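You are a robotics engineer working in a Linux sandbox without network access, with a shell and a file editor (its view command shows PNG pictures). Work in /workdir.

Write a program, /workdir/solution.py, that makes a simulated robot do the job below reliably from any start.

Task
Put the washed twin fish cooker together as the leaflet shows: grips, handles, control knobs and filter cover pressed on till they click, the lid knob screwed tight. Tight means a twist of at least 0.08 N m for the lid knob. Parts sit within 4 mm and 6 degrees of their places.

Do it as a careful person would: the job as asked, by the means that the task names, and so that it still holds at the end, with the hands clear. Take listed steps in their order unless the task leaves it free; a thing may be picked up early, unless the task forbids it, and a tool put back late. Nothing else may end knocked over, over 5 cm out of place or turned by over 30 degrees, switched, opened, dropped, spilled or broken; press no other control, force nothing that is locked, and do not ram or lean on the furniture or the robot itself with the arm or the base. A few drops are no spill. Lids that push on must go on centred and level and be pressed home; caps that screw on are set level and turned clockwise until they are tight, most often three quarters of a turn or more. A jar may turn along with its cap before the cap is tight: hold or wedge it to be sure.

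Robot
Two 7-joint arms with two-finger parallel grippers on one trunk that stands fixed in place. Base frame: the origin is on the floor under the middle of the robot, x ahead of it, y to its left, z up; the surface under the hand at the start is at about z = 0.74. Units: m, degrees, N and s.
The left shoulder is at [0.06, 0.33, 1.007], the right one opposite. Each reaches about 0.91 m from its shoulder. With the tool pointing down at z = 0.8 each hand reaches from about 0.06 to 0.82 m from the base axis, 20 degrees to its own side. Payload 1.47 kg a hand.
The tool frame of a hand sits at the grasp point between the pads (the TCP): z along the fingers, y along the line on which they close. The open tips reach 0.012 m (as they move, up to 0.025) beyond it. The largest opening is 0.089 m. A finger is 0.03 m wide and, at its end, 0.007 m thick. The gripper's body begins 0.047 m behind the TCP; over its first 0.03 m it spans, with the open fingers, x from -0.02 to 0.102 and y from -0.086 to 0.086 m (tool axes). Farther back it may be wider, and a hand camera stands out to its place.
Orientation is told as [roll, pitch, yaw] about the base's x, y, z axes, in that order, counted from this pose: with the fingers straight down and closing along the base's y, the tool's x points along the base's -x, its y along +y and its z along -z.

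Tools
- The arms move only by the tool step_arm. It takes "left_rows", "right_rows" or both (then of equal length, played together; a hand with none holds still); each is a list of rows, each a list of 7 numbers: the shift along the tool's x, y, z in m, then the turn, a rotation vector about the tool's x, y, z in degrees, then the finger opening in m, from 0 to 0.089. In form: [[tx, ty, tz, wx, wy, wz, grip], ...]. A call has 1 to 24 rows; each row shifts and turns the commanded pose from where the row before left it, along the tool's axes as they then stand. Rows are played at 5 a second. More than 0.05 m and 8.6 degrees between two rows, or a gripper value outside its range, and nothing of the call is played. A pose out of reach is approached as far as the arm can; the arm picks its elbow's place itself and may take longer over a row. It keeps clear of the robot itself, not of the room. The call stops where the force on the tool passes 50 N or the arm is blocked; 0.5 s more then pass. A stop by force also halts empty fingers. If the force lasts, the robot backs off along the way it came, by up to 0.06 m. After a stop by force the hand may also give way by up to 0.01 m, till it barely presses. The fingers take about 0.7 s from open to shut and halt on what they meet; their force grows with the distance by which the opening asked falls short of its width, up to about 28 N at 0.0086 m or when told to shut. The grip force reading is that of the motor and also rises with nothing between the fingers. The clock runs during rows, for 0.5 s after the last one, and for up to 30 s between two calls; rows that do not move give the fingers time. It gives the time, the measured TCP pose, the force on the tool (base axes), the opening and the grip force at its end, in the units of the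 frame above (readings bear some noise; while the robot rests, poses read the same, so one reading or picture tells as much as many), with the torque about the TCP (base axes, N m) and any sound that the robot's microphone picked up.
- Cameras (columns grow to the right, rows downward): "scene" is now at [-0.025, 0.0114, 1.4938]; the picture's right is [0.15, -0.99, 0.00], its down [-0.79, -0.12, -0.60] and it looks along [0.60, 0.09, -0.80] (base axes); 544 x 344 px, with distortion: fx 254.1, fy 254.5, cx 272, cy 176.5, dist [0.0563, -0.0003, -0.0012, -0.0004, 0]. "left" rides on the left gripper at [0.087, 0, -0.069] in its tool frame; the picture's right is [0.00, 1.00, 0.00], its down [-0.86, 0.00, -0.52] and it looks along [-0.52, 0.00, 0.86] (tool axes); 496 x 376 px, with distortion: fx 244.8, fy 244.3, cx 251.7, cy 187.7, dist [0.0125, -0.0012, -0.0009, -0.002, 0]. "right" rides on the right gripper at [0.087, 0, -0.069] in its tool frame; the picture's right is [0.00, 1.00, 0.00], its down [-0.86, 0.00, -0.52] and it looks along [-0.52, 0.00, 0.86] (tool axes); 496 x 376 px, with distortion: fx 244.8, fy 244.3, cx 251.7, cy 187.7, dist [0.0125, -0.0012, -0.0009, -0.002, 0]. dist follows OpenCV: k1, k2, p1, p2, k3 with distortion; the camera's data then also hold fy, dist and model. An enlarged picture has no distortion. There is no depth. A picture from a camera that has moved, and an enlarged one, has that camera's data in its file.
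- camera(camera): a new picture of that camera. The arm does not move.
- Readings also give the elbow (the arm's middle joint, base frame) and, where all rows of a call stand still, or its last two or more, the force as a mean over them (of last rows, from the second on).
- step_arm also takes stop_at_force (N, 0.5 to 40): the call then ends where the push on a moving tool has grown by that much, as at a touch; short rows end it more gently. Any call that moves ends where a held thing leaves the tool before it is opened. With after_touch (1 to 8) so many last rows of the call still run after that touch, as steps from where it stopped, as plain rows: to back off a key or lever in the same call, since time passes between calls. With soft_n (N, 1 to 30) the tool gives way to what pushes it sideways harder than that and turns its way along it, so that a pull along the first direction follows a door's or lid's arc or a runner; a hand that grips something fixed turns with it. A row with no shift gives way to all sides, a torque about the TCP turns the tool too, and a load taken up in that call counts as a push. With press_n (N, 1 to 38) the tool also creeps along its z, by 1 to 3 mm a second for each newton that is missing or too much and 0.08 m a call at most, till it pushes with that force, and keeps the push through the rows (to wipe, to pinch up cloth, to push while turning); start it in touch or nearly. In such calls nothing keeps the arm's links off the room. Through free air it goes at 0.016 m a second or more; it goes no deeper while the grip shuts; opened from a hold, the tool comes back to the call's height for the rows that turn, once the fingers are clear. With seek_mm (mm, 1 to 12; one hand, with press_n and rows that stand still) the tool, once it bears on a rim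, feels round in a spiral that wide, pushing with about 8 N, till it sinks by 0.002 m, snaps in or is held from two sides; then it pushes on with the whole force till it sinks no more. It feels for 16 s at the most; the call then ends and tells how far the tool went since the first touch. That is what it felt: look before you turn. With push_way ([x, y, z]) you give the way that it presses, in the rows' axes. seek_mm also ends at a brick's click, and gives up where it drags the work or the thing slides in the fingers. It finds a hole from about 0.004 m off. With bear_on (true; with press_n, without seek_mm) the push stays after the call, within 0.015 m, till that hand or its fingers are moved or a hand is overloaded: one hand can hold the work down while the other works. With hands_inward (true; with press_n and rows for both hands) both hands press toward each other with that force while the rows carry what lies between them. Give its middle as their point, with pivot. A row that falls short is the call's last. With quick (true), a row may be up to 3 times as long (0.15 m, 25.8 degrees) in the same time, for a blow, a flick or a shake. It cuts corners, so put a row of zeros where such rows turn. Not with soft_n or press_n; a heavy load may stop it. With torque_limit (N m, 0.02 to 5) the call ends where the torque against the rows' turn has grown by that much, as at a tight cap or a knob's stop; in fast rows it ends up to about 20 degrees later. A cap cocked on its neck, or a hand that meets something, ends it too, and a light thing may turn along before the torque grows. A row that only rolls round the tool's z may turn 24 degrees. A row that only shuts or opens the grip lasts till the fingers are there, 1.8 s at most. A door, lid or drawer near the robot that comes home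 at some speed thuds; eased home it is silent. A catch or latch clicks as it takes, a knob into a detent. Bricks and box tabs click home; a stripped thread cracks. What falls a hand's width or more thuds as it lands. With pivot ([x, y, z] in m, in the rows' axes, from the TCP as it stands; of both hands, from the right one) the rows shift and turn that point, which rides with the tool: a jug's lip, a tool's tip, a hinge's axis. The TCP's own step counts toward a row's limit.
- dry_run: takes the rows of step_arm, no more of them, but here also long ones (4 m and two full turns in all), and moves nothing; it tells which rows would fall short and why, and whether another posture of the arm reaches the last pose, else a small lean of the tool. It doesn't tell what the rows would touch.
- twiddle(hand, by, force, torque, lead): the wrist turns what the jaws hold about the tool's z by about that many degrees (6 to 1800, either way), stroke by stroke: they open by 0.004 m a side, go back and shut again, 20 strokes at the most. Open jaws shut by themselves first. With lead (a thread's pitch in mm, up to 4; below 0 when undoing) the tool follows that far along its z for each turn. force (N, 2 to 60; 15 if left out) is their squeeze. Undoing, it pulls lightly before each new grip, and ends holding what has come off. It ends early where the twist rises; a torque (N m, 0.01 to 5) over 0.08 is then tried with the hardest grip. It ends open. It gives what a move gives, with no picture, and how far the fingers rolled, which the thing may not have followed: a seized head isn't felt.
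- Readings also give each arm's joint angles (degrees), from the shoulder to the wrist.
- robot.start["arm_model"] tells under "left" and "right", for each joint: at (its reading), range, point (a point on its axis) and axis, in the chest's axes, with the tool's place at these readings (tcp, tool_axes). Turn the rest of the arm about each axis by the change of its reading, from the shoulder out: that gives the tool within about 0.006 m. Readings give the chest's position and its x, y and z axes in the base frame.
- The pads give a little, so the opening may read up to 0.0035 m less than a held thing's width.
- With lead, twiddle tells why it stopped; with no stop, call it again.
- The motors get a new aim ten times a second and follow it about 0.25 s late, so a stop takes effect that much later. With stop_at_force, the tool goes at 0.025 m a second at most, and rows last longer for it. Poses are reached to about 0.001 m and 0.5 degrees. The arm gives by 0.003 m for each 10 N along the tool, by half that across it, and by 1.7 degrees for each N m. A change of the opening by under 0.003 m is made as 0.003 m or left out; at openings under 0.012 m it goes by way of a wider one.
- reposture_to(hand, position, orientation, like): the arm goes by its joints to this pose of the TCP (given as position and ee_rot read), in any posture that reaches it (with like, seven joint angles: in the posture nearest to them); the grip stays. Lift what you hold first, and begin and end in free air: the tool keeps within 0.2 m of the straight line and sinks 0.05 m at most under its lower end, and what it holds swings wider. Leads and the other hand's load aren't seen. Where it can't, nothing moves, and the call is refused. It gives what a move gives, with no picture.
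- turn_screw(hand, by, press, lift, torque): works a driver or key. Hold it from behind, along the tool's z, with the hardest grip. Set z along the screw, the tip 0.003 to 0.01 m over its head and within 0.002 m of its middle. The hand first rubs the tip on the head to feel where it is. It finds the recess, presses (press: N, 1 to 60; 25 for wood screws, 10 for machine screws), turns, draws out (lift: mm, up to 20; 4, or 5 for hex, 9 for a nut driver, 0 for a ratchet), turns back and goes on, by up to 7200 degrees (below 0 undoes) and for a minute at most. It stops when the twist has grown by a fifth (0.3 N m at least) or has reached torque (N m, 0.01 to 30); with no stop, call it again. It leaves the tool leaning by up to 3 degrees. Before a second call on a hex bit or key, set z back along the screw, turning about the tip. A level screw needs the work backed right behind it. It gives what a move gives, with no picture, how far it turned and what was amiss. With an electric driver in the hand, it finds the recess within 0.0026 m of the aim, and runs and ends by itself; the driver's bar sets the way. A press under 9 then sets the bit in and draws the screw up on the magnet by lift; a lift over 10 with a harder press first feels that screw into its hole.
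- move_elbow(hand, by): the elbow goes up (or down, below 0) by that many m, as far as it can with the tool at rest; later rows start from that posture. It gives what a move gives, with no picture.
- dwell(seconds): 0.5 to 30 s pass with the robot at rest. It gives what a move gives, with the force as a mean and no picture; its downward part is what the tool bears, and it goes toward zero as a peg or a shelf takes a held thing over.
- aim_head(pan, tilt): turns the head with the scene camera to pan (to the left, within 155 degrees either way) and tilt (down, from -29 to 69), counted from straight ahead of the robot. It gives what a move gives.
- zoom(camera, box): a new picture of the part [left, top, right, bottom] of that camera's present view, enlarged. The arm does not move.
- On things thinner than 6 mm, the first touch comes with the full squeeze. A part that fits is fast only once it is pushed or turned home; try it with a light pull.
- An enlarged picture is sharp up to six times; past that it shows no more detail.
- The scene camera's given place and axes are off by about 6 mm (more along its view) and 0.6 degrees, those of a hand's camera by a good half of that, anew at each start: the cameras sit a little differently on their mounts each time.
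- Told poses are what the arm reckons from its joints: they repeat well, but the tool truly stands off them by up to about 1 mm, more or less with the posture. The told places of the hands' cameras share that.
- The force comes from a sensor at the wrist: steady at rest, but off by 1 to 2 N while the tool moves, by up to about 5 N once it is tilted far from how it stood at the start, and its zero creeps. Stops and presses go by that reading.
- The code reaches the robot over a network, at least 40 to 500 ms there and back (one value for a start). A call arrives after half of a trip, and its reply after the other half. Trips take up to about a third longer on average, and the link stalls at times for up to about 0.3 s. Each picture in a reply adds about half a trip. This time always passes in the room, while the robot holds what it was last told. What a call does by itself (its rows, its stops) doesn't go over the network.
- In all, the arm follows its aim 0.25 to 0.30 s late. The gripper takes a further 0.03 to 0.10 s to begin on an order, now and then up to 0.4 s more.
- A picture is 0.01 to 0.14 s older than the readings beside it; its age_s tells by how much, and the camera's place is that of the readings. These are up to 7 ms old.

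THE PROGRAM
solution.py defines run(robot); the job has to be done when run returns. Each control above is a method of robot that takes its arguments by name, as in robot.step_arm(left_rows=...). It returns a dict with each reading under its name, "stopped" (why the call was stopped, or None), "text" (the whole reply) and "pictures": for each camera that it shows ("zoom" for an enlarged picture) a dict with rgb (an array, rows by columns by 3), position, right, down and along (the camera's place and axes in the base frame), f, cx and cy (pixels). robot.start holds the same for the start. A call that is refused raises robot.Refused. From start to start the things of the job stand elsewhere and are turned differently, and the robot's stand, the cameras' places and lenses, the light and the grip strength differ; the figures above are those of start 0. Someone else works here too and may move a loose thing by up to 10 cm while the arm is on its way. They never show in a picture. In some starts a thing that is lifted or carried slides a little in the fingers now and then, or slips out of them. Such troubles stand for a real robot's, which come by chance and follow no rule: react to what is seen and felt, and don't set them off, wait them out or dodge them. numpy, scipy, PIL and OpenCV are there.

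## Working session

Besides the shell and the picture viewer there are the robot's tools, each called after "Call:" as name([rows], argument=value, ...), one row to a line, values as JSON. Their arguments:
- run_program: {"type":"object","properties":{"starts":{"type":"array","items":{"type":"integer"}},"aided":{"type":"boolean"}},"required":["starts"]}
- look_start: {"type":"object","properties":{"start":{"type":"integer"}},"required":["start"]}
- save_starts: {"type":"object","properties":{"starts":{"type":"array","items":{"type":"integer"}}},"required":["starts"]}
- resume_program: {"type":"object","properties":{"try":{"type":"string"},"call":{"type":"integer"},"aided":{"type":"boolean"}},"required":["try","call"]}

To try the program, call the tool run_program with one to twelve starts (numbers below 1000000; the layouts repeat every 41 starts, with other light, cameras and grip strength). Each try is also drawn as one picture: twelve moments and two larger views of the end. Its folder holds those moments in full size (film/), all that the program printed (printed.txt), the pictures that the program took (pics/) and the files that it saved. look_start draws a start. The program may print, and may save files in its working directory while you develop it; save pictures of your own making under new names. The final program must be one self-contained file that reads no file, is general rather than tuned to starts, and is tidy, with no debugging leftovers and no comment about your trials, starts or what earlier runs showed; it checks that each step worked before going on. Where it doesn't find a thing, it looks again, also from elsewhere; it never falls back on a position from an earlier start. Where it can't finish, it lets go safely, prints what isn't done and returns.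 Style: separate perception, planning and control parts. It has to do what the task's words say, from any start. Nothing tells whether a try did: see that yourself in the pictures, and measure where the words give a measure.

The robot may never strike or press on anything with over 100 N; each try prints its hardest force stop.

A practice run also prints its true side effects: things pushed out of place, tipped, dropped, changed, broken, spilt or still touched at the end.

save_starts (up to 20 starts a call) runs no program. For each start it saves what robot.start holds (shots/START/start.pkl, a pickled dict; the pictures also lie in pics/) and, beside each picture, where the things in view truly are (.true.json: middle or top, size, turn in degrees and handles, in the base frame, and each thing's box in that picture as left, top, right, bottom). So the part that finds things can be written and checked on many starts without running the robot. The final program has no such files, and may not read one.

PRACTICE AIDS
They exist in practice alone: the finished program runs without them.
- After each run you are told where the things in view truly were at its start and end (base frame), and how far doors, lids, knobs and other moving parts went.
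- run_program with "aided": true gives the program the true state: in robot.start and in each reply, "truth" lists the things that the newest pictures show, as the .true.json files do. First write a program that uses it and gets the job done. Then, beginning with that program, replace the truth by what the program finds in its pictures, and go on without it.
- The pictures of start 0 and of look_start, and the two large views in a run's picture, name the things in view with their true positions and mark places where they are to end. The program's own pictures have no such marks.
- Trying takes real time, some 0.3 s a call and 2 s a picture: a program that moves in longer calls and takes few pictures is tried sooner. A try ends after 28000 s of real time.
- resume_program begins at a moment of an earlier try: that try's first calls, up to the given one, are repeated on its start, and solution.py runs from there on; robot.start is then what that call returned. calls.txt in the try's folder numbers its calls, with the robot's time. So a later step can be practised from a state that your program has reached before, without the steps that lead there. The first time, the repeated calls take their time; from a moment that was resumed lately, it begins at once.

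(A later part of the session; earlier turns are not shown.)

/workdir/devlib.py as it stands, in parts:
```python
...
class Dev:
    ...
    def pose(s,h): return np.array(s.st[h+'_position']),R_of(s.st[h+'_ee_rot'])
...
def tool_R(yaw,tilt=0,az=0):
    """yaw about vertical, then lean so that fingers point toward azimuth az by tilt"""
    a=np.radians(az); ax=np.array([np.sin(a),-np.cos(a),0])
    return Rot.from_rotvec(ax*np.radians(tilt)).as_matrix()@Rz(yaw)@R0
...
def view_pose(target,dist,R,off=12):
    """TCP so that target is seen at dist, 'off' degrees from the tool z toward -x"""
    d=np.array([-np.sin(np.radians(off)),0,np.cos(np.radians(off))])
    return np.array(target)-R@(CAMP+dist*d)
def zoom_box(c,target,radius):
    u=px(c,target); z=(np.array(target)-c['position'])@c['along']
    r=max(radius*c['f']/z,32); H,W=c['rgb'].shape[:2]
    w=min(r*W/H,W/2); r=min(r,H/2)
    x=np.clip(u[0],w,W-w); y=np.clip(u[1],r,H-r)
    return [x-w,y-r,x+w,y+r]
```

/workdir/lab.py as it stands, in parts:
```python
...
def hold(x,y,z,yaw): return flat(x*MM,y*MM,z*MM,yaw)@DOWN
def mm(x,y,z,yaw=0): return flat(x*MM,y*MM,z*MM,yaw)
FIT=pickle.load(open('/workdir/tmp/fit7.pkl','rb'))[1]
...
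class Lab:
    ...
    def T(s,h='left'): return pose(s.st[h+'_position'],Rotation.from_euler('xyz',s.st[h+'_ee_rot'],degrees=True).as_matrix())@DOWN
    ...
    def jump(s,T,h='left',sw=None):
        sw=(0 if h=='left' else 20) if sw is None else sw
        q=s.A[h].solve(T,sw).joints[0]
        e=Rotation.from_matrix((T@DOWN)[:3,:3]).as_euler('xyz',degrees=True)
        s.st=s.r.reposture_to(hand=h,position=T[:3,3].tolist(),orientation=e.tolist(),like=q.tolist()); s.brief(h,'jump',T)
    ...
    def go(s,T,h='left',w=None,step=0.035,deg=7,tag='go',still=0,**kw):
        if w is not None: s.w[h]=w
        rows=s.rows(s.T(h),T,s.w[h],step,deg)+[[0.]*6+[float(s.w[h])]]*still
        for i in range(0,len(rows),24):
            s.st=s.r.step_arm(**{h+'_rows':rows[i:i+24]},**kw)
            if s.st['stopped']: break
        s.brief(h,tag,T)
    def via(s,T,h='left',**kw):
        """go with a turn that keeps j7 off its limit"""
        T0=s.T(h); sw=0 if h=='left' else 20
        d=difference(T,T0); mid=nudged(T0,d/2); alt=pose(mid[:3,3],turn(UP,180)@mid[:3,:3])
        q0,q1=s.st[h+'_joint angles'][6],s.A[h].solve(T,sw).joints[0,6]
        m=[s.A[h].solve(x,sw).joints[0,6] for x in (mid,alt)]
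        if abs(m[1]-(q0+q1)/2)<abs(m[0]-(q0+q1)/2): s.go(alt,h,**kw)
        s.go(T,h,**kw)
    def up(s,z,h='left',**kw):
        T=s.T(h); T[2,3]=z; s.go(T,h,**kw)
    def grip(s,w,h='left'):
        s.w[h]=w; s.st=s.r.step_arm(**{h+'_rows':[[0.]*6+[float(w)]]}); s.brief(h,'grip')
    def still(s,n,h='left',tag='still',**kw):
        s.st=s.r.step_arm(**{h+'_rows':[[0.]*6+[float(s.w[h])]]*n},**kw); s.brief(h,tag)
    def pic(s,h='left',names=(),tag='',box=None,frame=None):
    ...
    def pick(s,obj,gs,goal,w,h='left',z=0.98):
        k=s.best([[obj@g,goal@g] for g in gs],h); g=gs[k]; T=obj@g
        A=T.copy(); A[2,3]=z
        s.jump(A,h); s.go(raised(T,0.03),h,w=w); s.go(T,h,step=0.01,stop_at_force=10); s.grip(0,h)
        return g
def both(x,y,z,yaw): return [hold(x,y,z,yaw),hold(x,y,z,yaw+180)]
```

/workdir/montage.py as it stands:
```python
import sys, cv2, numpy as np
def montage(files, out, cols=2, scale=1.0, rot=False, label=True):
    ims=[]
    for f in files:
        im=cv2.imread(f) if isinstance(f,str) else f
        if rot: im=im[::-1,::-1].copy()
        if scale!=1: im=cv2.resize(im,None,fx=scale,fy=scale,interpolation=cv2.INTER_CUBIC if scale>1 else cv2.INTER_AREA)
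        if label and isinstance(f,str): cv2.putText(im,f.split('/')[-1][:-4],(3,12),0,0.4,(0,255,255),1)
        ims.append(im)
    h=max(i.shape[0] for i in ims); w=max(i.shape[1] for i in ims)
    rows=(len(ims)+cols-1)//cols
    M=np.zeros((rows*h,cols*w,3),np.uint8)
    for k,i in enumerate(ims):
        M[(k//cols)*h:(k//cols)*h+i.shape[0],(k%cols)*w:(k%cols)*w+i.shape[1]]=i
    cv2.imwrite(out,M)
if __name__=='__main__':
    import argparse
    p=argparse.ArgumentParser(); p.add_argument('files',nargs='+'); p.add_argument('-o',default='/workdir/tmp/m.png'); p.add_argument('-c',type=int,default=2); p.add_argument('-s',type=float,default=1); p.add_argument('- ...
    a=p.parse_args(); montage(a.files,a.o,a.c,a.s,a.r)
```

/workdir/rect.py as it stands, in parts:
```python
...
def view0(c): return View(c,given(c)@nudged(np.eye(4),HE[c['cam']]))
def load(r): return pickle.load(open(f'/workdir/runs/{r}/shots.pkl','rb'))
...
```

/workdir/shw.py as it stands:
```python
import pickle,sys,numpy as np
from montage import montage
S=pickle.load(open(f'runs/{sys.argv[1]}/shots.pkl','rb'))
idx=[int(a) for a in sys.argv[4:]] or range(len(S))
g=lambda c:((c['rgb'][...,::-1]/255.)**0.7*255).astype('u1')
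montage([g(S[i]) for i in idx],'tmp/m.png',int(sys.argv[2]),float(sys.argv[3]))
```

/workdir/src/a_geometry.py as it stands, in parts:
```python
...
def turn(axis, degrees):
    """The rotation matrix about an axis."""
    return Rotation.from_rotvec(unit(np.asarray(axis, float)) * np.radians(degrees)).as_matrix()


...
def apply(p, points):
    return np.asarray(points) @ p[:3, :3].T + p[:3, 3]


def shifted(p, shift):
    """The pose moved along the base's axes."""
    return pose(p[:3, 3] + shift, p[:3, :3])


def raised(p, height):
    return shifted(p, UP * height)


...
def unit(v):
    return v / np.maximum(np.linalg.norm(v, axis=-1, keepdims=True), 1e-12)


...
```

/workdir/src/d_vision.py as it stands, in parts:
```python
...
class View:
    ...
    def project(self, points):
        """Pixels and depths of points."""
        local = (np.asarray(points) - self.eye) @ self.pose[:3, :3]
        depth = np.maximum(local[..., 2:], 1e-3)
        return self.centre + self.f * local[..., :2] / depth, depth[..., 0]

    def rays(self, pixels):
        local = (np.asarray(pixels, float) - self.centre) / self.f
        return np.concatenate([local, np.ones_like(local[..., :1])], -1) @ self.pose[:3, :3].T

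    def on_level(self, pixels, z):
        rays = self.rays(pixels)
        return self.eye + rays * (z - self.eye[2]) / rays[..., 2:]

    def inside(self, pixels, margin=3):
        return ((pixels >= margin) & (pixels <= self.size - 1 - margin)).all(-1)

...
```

Call:
resume_program(try="011_start0", call=22, aided=true)

```text
start 0: the program ran to its end; ended at 88 s after 31 calls; force stops 0; side effects: none; picture: runs/013_start0/film.png
truly, at the start (base frame, m): fish cooker housing middle [0.631, 0.26, 0.802], turned -82.0 degrees; enamel oil pot middle [0.592, 0.857, 0.798], turned -174.0 degrees; heater unit middle [0.524, 0.561, 0.817], turned -92.0 degrees; element guard middle [0.53, -0.365, 0.778], turned 173.0 degrees; small fry basket middle [0.358, 0.142, 0.787], turned 98.0 degrees; small fry basket middle [0.339, -0.268, 0.795], turned 0.0 degrees; drip cup middle [0.344, 0.645, 0.768], turned -45.0 degrees; fish cooker lid middle [0.536, -0.055, 0.763], turned 0.0 degrees; grease filter middle [0.74, -0.13, 0.752], turned 0.0 degrees; charcoal filter middle [0.74, -0.2, 0.752], turned 0.0 degrees; red heat knob middle [0.284, 0.913, 0.755], turned -131.0 degrees; white timer knob middle [0.327, 0.796, 0.756], turned 178.0 degrees; basket handle middle [0.713, -0.013, 0.757], turned 0.0 degrees; side grip middle [0.332, 0.593, 0.76], turned -92.0 degrees; basket handle middle [0.767, -0.013, 0.757], turned 0.0 degrees; side grip middle [0.342, 0.493, 0.76], turned -36.0 degrees
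truly, at the end (base frame, m): fish cooker housing middle [0.631, 0.259, 0.802], turned -81.0 degrees; enamel oil pot middle [0.601, 0.261, 0.818], turned 98.0 degrees; heater unit middle [0.524, 0.561, 0.817], turned -92.0 degrees; element guard middle [0.53, -0.365, 0.778], turned 173.0 degrees; small fry basket middle [0.358, 0.142, 0.787], turned 98.0 degrees; small fry basket middle [0.339, -0.268, 0.795], turned 0.0 degrees; drip cup middle [0.344, 0.645, 0.768], turned -45.0 degrees; fish cooker lid middle [0.536, -0.055, 0.763], turned 0.0 degrees; grease filter middle [0.74, -0.13, 0.752], turned 0.0 degrees; charcoal filter middle [0.74, -0.2, 0.752], turned 0.0 degrees; white timer knob middle [0.327, 0.796, 0.756], turned 178.0 degrees; basket handle middle [0.713, -0.013, 0.757], turned 0.0 degrees; side grip middle [0.605, 0.119, 0.842], turned -81.0 degrees; basket handle middle [0.767, -0.013, 0.757], turned 0.0 degrees; side grip middle [0.342, 0.493, 0.76], turned -36.0 degrees; filter cover middle [0.74, -0.278, 0.754], turned 0.0 degrees
.74, 0.865] in frame [ 6.9 26.1 62. ] yaw 1
   TRUTH enamel oil pot [0.602, 0.262, 0.845] 99.0 tilt 5 [0.785, 0.905] in frame [ -0.3  -2.2 105. ] yaw -179
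76 go l [0.5106, 0.2473, 0.9015] F [6.3, 0.0, -4.3] M [-0.02, -0.23, -0.09] w 0.014 28.1 err [ 0.4 -0.8  1.8] [ 0.1 -0.4  0.1] []
   TRUTH fish cooker housing [0.631, 0.259, 0.802] -81.0 tilt 0 [0.74, 0.865] in frame [ 6.9 26.1 62. ] yaw 1
   TRUTH enamel oil pot [0.601, 0.261, 0.846] 99.0 tilt 4 [0.788, 0.904] in frame [  0.6  -3.4 106. ] yaw -179
78 go l [0.5104, 0.2488, 0.8989] F [6.2, 0.0, -4.6] M [-0.1, -0.22, 0.24] w 0.0145 27.8 err [ 0.4  0.7 -0.1] [-0.2  0.  -0. ] []
   TRUTH fish cooker housing [0.631, 0.259, 0.802] -81.0 tilt 0 [0.74, 0.865] in frame [ 6.9 26.1 62. ] yaw 1
   TRUTH enamel oil pot [0.601, 0.262, 0.843] 99.0 tilt 4 [0.785, 0.9] in frame [ -0.4  -3.2 103. ] yaw -179
79 go l [0.5092, 0.248, 0.8982] F [5.4, 0.1, -4.3] M [-0.03, -0.09, 0.24] w 0.0145 27.8 err [-0.6 -0.1 -0.1] [ 0.1 -0.   0.1] []
   TRUTH fish cooker housing [0.631, 0.259, 0.802] -81.0 tilt 0 [0.74, 0.865] in frame [ 6.9 26.1 62. ] yaw 1
   TRUTH enamel oil pot [0.601, 0.262, 0.842] 99.0 tilt 4 [0.785, 0.9] in frame [ -0.4  -3.2 102. ] yaw -179
81 go l [0.5092, 0.2482, 0.8978] F [4.9, 0.5, -4.0] M [0.05, -0.01, 0.28] w 0.014 28.2 err [-0.3  0.2  0.1] [-0.1  0.3  0.1] []
   TRUTH fish cooker housing [0.631, 0.259, 0.802] -81.0 tilt 0 [0.74, 0.865] in frame [ 6.9 26.1 62. ] yaw 1
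   TRUTH enamel oil pot [0.601, 0.262, 0.841] 99.0 tilt 4 [0.783, 0.899] in frame [ -0.4  -3.2 101. ] yaw -179
84 go l [0.5065, 0.2477, 0.8689] F [-1.1, 0.0, -0.6] M [-0.37, -0.42, -0.03] w 0.014 28.1 err [-3.  -0.3 12.2] [ 0.5 -2.4 -0. ] ["stopped in row 11 (left hand): the force on the tool changed by as much as was asked; the commanded pose now lies on the row's line, as far along as the tool got"]
   TRUTH fish cooker housing [0.631, 0.259, 0.802] -81.0 tilt 0 [0.74, 0.865] in frame [ 6.9 26.1 62. ] yaw 1
   TRUTH enamel oil pot [0.601, 0.261, 0.818] 98.0 tilt 0 [0.768, 0.868] in frame [ 0.6 -3.3 78. ] yaw 180
86 grip l [0.5069, 0.2478, 0.8686] F [-0.1, 0.1, 0.3] M [-0.01, -0.01, 0.0] w 0.0348 0.0  []
87 go l [0.5067, 0.2476, 0.9504] F [0.1, -0.2, 0.1] M [0.03, 0.03, -0.01] w 0.0348 0.0 err [-0.2 -0.2  0.4] [ 0.  -0.1 -0. ] []
   TRUTH fish cooker housing [0.631, 0.259, 0.802] -81.0 tilt 0 [0.74, 0.865] in frame [ 6.9 26.1 62. ] yaw 1
   TRUTH enamel oil pot [0.601, 0.261, 0.818] 98.0 tilt 0 [0.768, 0.868] in frame [ 0.6 -3.3 78. ] yaw 180
```

```bash
cd /workdir && grep -v housing runs/013_start0/printed.txt | sed -n 5,22p | cut -c1-170;  python3 shw.py 013_start0 4 0.8 0 2 3 4 5 10 11 12
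```

```text
47 jump l [0.6045, 0.7427, 0.9121] F [-0.1, 0.1, 1.0] M [-0.07, -0.02, -0.02] w 0.0887 0.0 err [-0.3  0.4  0.8] [-0.1 -0.1 -0.1] []
49 go l [0.605, 0.7462, 0.8817] F [0.3, 0.4, 0.6] M [-0.08, 0.03, 0.01] w 0.04 0.0 err [ 0.7 -0.3 -0.5] [-0.   0.2 -0.1] []
51 go l [0.6016, 0.7641, 0.8463] F [0.3, 0.3, 0.7] M [-0.07, 0.02, 0.01] w 0.04 0.1 err [-0.9  0.7  0.3] [-0.   0.   0.3] []
52 grip l [0.6019, 0.7636, 0.8457] F [0.3, 0.0, 0.9] M [-0.03, 0.04, -0.04] w 0.014 27.5  []
   TRUTH enamel oil pot [0.592, 0.858, 0.798] -174.0 tilt 0 [0.748, 0.848] 
55 go l [0.6016, 0.7628, 0.8657] F [0.0, 0.5, -4.4] M [-0.59, -0.06, -0.01] w 0.0135 27.8 err [-0.3 -0.8  0. ] [-0.4  0.1  0.1] []
   TRUTH enamel oil pot [0.591, 0.855, 0.814] -174.0 tilt 2 [0.759, 0.868] 
59 go l [0.6021, 0.7619, 1.0054] F [0.0, 0.2, -4.3] M [-0.53, -0.06, -0.01] w 0.0135 27.7 err [ 0.5 -0.9 -0.3] [ 0.2 -0.1 -0. ] []
   TRUTH enamel oil pot [0.592, 0.854, 0.954] -174.0 tilt 2 [0.9, 1.008] 
66 go l [0.51, 0.2484, 1.0035] F [-0.9, -0.5, -5.2] M [-0.01, 0.33, 0.01] w 0.0135 27.7 err [-0.3  0.3 -1.6] [ 0.4  0.  -0.1] []
68 go l [0.5099, 0.2479, 0.9748] F [-0.8, -0.4, -5.1] M [-0.02, 0.36, 0.02] w 0.0135 28.0 err [-0.4 -0.2 -0.3] [ 0.  -0.1 -0.1] []
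   TRUTH enamel oil pot [0.602, 0.261, 0.923] 98.0 tilt 2 [0.869, 0.977] in frame [  0.7  -2.4 183. ] yaw 180
72 go l [0.51, 0.2481, 0.9011] F [-0.8, -0.4, -5.5] M [-0.01, 0.33, 0.02] w 0.0135 28.0 err [-0.3 -0.   0. ] [-0.1  0.   0.4] []
   TRUTH enamel oil pot [0.602, 0.262, 0.849] 99.0 tilt 2 [0.795, 0.904] in frame [ -0.3  -2.2 109. ] yaw -179
74 go l [0.5133, 0.2487, 0.902] F [4.5, -0.7, -6.1] M [0.18, -0.08, 0.32] w 0.0135 28.2 err [3.  0.6 1.6] [-0.1 -1.3  0.1] []
   TRUTH enamel oil pot [0.602, 0.262, 0.845] 99.0 tilt 5 [0.785, 0.905] in frame [ -0.3  -2.2 105. ] yaw -179
76 go l [0.5106, 0.2473, 0.9015] F [6.3, 0.0, -4.3] M [-0.02, -0.23, -0.09] w 0.014 28.1 err [ 0.4 -0.8  1.8] [ 0.1 -0.4  0.1] []
   TRUTH enamel oil pot [0.601, 0.261, 0.846] 99.0 tilt 4 [0.788, 0.904] in frame [  0.6  -3.4 106. ] yaw -179
```

View /workdir/tmp/m.png

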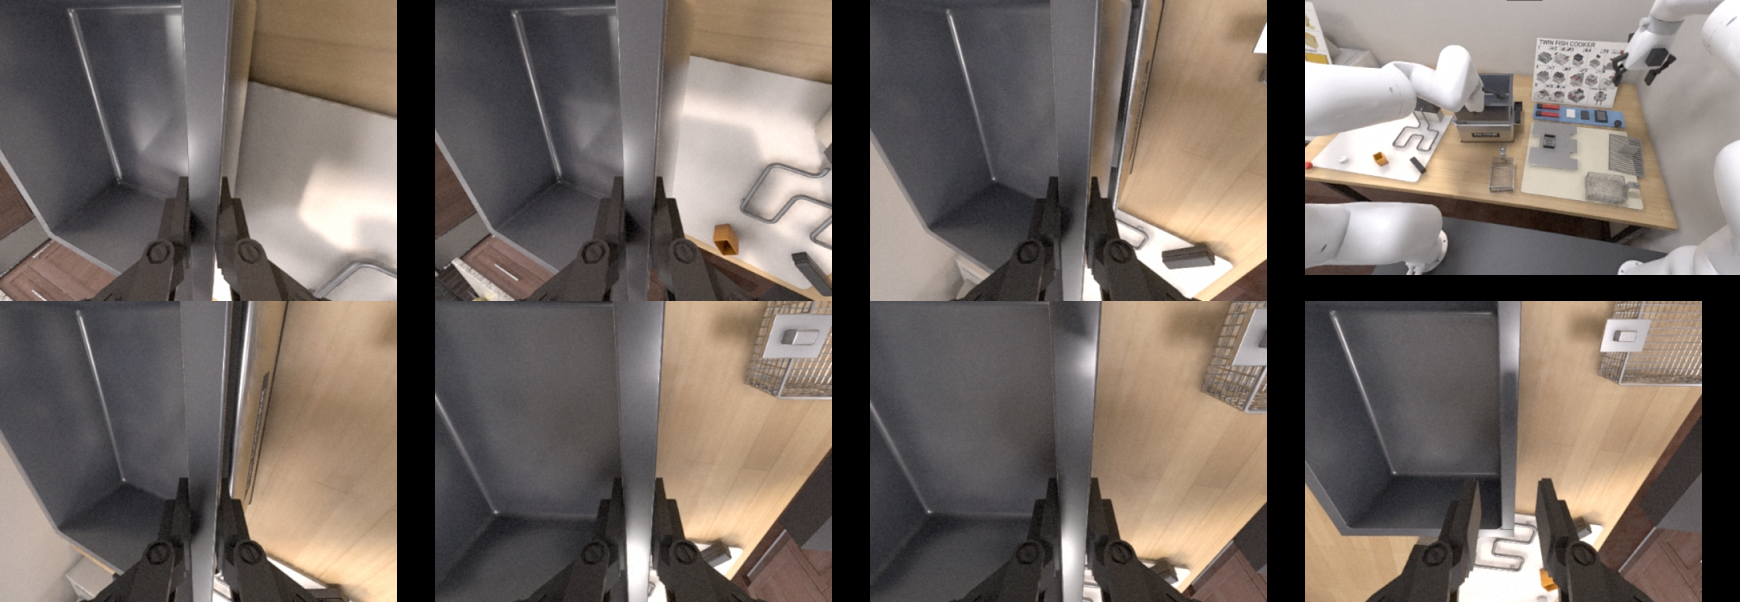

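```bash
cd /workdir
tail -2 runs/013_start0/calls.txt
cat > solution.py <<'E'
import sys; sys.path.insert(0,'/workdir')
from lab import *
from devlib import tool_R,px,zoom_box
def run(robot):
    L=Lab(robot); H=FIT['housing']@mm(0.5,-0.5,0,0.3)
    goal=H@mm(0,132-88,31); E=FIT['heater']
    L.up(1.0)
    g=L.pick(E,both(0,88,122,0),goal,0.075,z=0.96)
    L.go(raised(L.T(),0.03),step=0.008,still=3); L.pic(names=['heater'])
    L.up(1.02,still=3); L.pic(names=['heater'])
    L.via(raised(goal@g,0.12),step=0.025,deg=5,still=3); L.pic(names=['heater'],frame=H)
    L.go(raised(goal@g,0.025),step=0.015,stop_at_force=5,still=2); L.pic(names=['heater'],frame=H)
    L.go(raised(goal@g,-0.02),step=0.003,stop_at_force=5); L.pic(names=['heater','hous','pot'],frame=H)
    L.still(5,press_n=8); L.pic(names=['heater','hous','pot'],frame=H)
    L.still(3); L.go(raised(L.T(),0.001))
    L.grip(0.07); L.up(1.0); L.pic(names=['heater','hous','pot'],frame=H)
    L.jump(hold(400,450,1100,180))
    for y,z in ((-0.02,0.915),(-0.13,0.915)):
        L.jump(pose((0.70,y,z),tool_R(180,70,0)),'right')
        L.still(3,'right'); c=L.pic('right',tag='leaflet')
E
```

```text
52 87.2 s step_arm
53 87.4 s camera
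```

```bash
cd /workdir && python3 - <<'E'
from rect import *
c=load('010_start0')[32]; v=view0(c)
a,b=v.on_level([(188,221),(458,222)],0.742); print(a,b)
u=unit(b-a); n0=np.cross(u,UP)
for lean in (10,15,20):
    w=turn(u,-lean)@UP; n=np.cross(u,w)
    hit=lambda p:(lambda r:v.eye+r*((a-v.eye)@n)/(r@n))(v.rays(p))
    print(lean,w,[( ((hit(p)-a)@u).round(3),((hit(p)-a)@w).round(3)) for p in ((155,33),(488,20),(205,140),(255,137),(312,135),(370,133),(325,192),(408,192))])
E
```

```text
[0.81991518 0.08352315 0.742     ] [ 0.81836538 -0.34244794  0.742     ]
10 [ 1.73647028e-01 -6.31775272e-04  9.84807753e-01] [(np.float64(0.053), np.float64(0.286)), (np.float64(0.373), np.float64(0.253)), (np.float64(0.076), np.float64(0.156)), (np.float64(0.146), np.float64(0.156)), (np.float64(0.219), np.float64(0.153)), (np.float64(0.288), np.float64(0.15)), (np.float64(0.238), np.float64(0.061)), (np.float64(0.349), np.float64(0.058))]
15 [ 2.58817332e-01 -9.41648078e-04  9.65925826e-01] [(np.float64(0.04), np.float64(0.287)), (np.float64(0.386), np.float64(0.251)), (np.float64(0.07), np.float64(0.151)), (np.float64(0.143), np.float64(0.15)), (np.float64(0.22), np.float64(0.147)), (np.float64(0.291), np.float64(0.145)), (np.float64(0.238), np.float64(0.057)), (np.float64(0.351), np.float64(0.054))]
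20 [ 0.34201788 -0.00124435  0.93969262] [(np.float64(0.026), np.float64(0.29)), (np.float64(0.398), np.float64(0.251)), (np.float64(0.064), np.float64(0.147)), (np.float64(0.141), np.float64(0.146)), (np.float64(0.22), np.float64(0.143)), (np.float64(0.295), np.float64(0.141)), (np.float64(0.239), np.float64(0.054)), (np.float64(0.353), np.float64(0.051))]
```

```bash
cd /workdir && python3 - <<'E'
s=open('solution.py').read()
a=s.index("    for y,z in ((-0.02")
s=s[:a]+'''    from devlib import view_pose
    W=np.array([np.sin(np.radians(25)),0,np.cos(np.radians(25))]); first=True
    for u,v,tilt in ((.30,.143,66),(.22,.143,66),(.138,.143,66),(.055,.143,66),(.24,.052,48),(.355,.052,48)):
        p=np.array([0.819,0.083-u,0.742])+v*W; R=tool_R(180,tilt,0); T=pose(view_pose(p,0.17,R,22),R); print(T[:3,3])
        if first: L.jump(shifted(T,(-0.06,0,0.05)),'right'); first=False
        L.go(T,'right',still=3,stop_at_force=15); c=L.pic('right',tag='leaflet'); L.pic('right',tag='leaflet',box=zoom_box(c,p,0.045))
        q=px(c,p); r=0.03*c['f']/0.17
        for dx in (-0.7,0.7):
            for dy in (-0.6,0.6): L.pic('right',tag='leaflet',box=[q[0]+dx*r-r,q[1]+dy*r-r*0.76,q[0]+dx*r+r,q[1]+dy*r+r*0.76])
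'''
open('solution.py','w').write(s)
E
```

```text
(no output)
```

Call:
resume_program(try="013_start0", call=52, aided=true)

```text
start 0: the program ran to its end; ended at 175 s after 66 calls; force stops 0; side effects: none; picture: runs/014_start0/film.png
truly, at the start (base frame, m): fish cooker housing middle [0.631, 0.26, 0.802], turned -82.0 degrees; enamel oil pot middle [0.592, 0.857, 0.798], turned -174.0 degrees; heater unit middle [0.524, 0.561, 0.817], turned -92.0 degrees; element guard middle [0.53, -0.365, 0.778], turned 173.0 degrees; small fry basket middle [0.358, 0.142, 0.787], turned 98.0 degrees; small fry basket middle [0.339, -0.268, 0.795], turned 0.0 degrees; drip cup middle [0.344, 0.645, 0.768], turned -45.0 degrees; fish cooker lid middle [0.536, -0.055, 0.763], turned 0.0 degrees; grease filter middle [0.74, -0.13, 0.752], turned 0.0 degrees; charcoal filter middle [0.74, -0.2, 0.752], turned 0.0 degrees; red heat knob middle [0.284, 0.913, 0.755], turned -131.0 degrees; white timer knob middle [0.327, 0.796, 0.756], turned 178.0 degrees; basket handle middle [0.713, -0.013, 0.757], turned 0.0 degrees; side grip middle [0.332, 0.593, 0.76], turned -92.0 degrees; basket handle middle [0.767, -0.013, 0.757], turned 0.0 degrees; side grip middle [0.342, 0.493, 0.76], turned -36.0 degrees
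truly, at the end (base frame, m): fish cooker housing middle [0.631, 0.259, 0.802], turned -81.0 degrees; enamel oil pot middle [0.601, 0.261, 0.818], turned 98.0 degrees; heater unit middle [0.649, 0.269, 0.841], turned -82.0 degrees; element guard middle [0.53, -0.365, 0.778], turned 173.0 degrees; small fry basket middle [0.358, 0.142, 0.787], turned 98.0 degrees; small fry basket middle [0.339, -0.268, 0.795], turned 0.0 degrees; drip cup middle [0.344, 0.645, 0.768], turned -45.0 degrees; fish cooker lid middle [0.536, -0.055, 0.763], turned 0.0 degrees; grease filter middle [0.74, -0.13, 0.752], turned 0.0 degrees; charcoal filter middle [0.74, -0.2, 0.752], turned 0.0 degrees; red heat knob middle [0.284, 0.913, 0.755], turned -131.0 degrees; white timer knob middle [0.327, 0.796, 0.756], turned 178.0 degrees; basket handle middle [0.713, -0.013, 0.757], turned 0.0 degrees; side grip middle [0.605, 0.119, 0.842], turned -81.0 degrees; basket handle middle [0.767, -0.013, 0.757], turned 0.0 degrees; side grip middle [0.342, 0.493, 0.76], turned -36.0 degrees
.048 27.9  []
   TRUTH fish cooker housing [0.631, 0.259, 0.802] -81.0 tilt 0 [0.74, 0.865] in frame [ 7.  26.6 62. ] yaw 0
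   TRUTH enamel oil pot [0.601, 0.261, 0.818] 98.0 tilt 0 [0.768, 0.868] in frame [ 0.6 -2.8 78. ] yaw 179
   TRUTH heater unit [0.649, 0.269, 0.841] -81.0 tilt 0 [0.772, 0.91] in frame [ -0.2  45.8 101. ] yaw 0
120 still l [0.7352, 0.2818, 0.8944] F [1.8, -1.0, 2.8] M [0.39, -0.16, -0.12] w 0.048 27.9  []
121 go l [0.7348, 0.2819, 0.8943] F [0.7, -0.4, 5.5] M [0.47, 0.02, -0.04] w 0.048 27.9 err [-0.4  0.1 -1.1] [0.1 0.1 0. ] []
124 grip l [0.7349, 0.2819, 0.8947] F [0.0, -0.3, 0.1] M [0.06, 0.0, -0.01] w 0.0695 0.0  []
125 go l [0.7343, 0.2824, 0.9959] F [-0.2, -0.2, 0.0] M [0.03, -0.02, 0.0] w 0.0695 0.0 err [-0.6  0.5 -4.1] [-0.1 -0.  -0. ] []
   TRUTH fish cooker housing [0.631, 0.259, 0.802] -81.0 tilt 0 [0.74, 0.865] in frame [ 7.  26.6 62. ] yaw 0
   TRUTH enamel oil pot [0.601, 0.261, 0.818] 98.0 tilt 0 [0.768, 0.868] in frame [ 0.6 -2.8 78. ] yaw 179
   TRUTH heater unit [0.649, 0.269, 0.841] -82.0 tilt 0 [0.772, 0.91] in frame [ -0.2  45.8 101. ] yaw -1
129 jump l [0.3992, 0.4503, 1.1004] F [0.0, -0.5, 0.2] M [0.08, 0.0, 0.0] w 0.0695 0.1 err [-0.8  0.3  0.4] [ 0.   0.  -0.1] []
[ 0.78899104 -0.217       0.8863465 ]
134 jump r [0.7293, -0.2174, 0.9365] F [0.0, 0.8, -0.9] M [-0.08, -0.09, -0.16] w 0.0887 0.0 err [ 0.3 -0.4  0.2] [0.1 0.1 0.1] []
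138 go r [0.7885, -0.2169, 0.8862] F [-0.1, 0.7, -0.9] M [-0.07, -0.09, -0.15] w 0.0887 0.0 err [-0.5  0.1 -0.1] [0.2 0.1 0.2] []
[ 0.78899104 -0.137       0.8863465 ]
144 go r [0.7899, -0.137, 0.8867] F [0.0, 0.7, -1.0] M [-0.07, -0.1, -0.14] w 0.0887 0.2 err [0.9 0.  0.4] [-0.3 -0.   0.1] []
[ 0.78899104 -0.055       0.8863465 ]
150 go r [0.7885, -0.0552, 0.8857] F [0.3, 0.8, -1.1] M [-0.08, -0.1, -0.17] w 0.0887 0.1 err [-0.5 -0.2 -0.6] [-0.3 -0.1 -0.4] []
[0.78899104 0.028      0.8863465 ]
155 go r [0.7883, 0.001, 0.8869] F [-0.1, 1.1, -1.1] M [-0.1, -0.13, -0.2] w 0.0887 0.1 err [ -0.7 -27.    0.6] [ 0.4 -0.3  0.3] ['right hand out of reach, approached as far as the arm can: row 4 (row 4: the arm is stretched; short by 0.019 m and 0.0 degrees)']
[ 0.75951568 -0.157       0.83109938]
165 go r [0.7601, -0.1575, 0.8313] F [0.2, 0.8, -0.8] M [-0.1, -0.05, -0.12] w 0.0887 0.1 err [ 0.6 -0.5  0.2] [ 0.1 -0.2  0. ] []
[ 0.75951568 -0.272       0.83109938]
173 go r [0.7595, -0.2724, 0.8313] F [-0.2, 0.6, -0.8] M [-0.08, -0.08, -0.1] w 0.0887 0.1 err [-0.  -0.4  0.2] [ 0.1 -0.2 -0. ] []
```

```bash
cd /workdir && grep -v -E "housing|pot" runs/014_start0/printed.txt | sed -n 2,20p | cut -c1-190;  python3 - <<'E'
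from rect import *
S=load('014_start0')
lean=25; a=np.array([0.819,0.083,0.742]); W=np.array([np.sin(np.radians(lean)),0,np.cos(np.radians(lean))]); U=np.array([0,-1.,0])
Lf=pose(a,np.c_[U,W,np.cross(U,W)])
Z=[c for c in S if c['tag']=='leaflet']
ims=[]
for k,(u,v) in enumerate(((300,143),(220,143),(138,143),(55,143),(240,52),(355,52))):
    grp=Z[6*k:6*k+6]; rng=(u-55,u+55,v-52,v+52); acc=0;ws=0
    for j,c in enumerate(grp):
        vw=view0(c); Sx=9
        A,B=np.meshgrid(np.arange(rng[0],rng[1],1/Sx),np.arange(rng[3],rng[2],-1/Sx))
        p,_=vw.project(apply(Lf,np.stack([A,B,0*A],-1)*1e-3))
        im=cv2.remap(vw.rgb[...,::-1].copy(),p[...,0].astype('f4'),p[...,1].astype('f4'),cv2.INTER_CUBIC)
        w=vw.inside(p,2)*[1e-4,0.02,1,1,1,1][j]; acc=acc+im*w[...,None]; ws=ws+w[...,None]
    im=(acc/np.maximum(ws,1e-9)).astype('u1'); cv2.imwrite(f'tmp/panel{k}.png',im); ims.append(im)
montage(ims[:4],'tmp/m.png',2); montage(ims[4:],'tmp/m2.png',2)
E
```

```text
j7 [103. 115.] slack [np.float64(0.034), np.float64(0.034)]
92 jump l [0.6119, 0.5581, 0.9605] F [0.1, -0.4, 0.4] M [0.06, 0.01, 0.0] w 0.0348 0.1 err [ 0.3 -0.2  0.5] [ 0.  -0.1 -0.2] []
93 go l [0.6114, 0.559, 0.8996] F [0.0, 0.1, 0.1] M [0.0, -0.01, 0.0] w 0.0747 0.1 err [-0.2  0.7 -0.4] [0.  0.  0.3] []
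95 go l [0.6115, 0.558, 0.87] F [-0.1, -0.2, 0.5] M [0.03, -0.02, 0.01] w 0.0747 0.1 err [-0.1 -0.3 -0. ] [-0.1  0.1 -0.3] []
97 grip l [0.6114, 0.5581, 0.8702] F [-0.6, 0.2, 0.3] M [-0.11, -0.15, -0.01] w 0.048 27.5  []
100 go l [0.6113, 0.5575, 0.9003] F [0.0, -0.3, -5.6] M [0.04, -0.09, -0.01] w 0.048 27.7 err [-0.1 -0.6  0.1] [-0.  -0.1 -0.1] []
   TRUTH heater unit [0.524, 0.561, 0.847] -92.0 tilt 0 [0.778, 0.916] 
102 go l [0.6116, 0.5573, 1.0199] F [0.0, -0.2, -5.5] M [0.02, -0.1, -0.02] w 0.048 27.8 err [ 0.3 -0.2 -0.1] [-0.  -0.   0.1] []
   TRUTH heater unit [0.525, 0.56, 0.967] -92.0 tilt 0 [0.897, 1.036] 
108 go l [0.7338, 0.2813, 1.0115] F [-0.2, -0.2, -5.2] M [0.05, -0.13, 0.0] w 0.048 27.6 err [-0.5 -0.2 -1.4] [-0.2 -0.4  0.2] []
   TRUTH heater unit [0.648, 0.268, 0.958] -81.0 tilt 0 [0.889, 1.027] in frame [  0.6  44.6 218. ] yaw 0
113 go l [0.7348, 0.2828, 0.918] F [-0.3, 0.0, -5.5] M [0.03, -0.14, 0.0] w 0.048 27.5 err [0.5 1.3 0.1] [ 0.   0.5 -0.1] []
   TRUTH heater unit [0.648, 0.269, 0.866] -81.0 tilt 1 [0.795, 0.936] in frame [ -0.4  44.8 126. ] yaw 0
117 go l [0.7357, 0.2816, 0.8947] F [0.2, -0.2, -3.8] M [-0.06, -0.13, 0.0] w 0.048 28.2 err [ 1.4  0.1 21.8] [-0.2  0.4 -0.1] ["stopped in row 13 (left hand): the force on the tool changed 
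   TRUTH heater unit [0.649, 0.268, 0.842] -81.0 tilt 1 [0.772, 0.912] in frame [  0.7  45.7 102. ] yaw 0
119 still l [0.7352, 0.2816, 0.8945] F [-0.7, 0.0, 4.7] M [-0.4, -0.25, -0.1] w 0.048 27.9  []
   TRUTH heater unit [0.649, 0.269, 0.841] -81.0 tilt 0 [0.772, 0.91] in frame [ -0.2  45.8 101. ] yaw 0
120 still l [0.7352, 0.2818, 0.8944] F [1.8, -1.0, 2.8] M [0.39, -0.16, -0.12] w 0.048 27.9  []
121 go l [0.7348, 0.2819, 0.8943] F [0.7, -0.4, 5.5] M [0.47, 0.02, -0.04] w 0.048 27.9 err [-0.4  0.1 -1.1] [0.1 0.1 0. ] []
```

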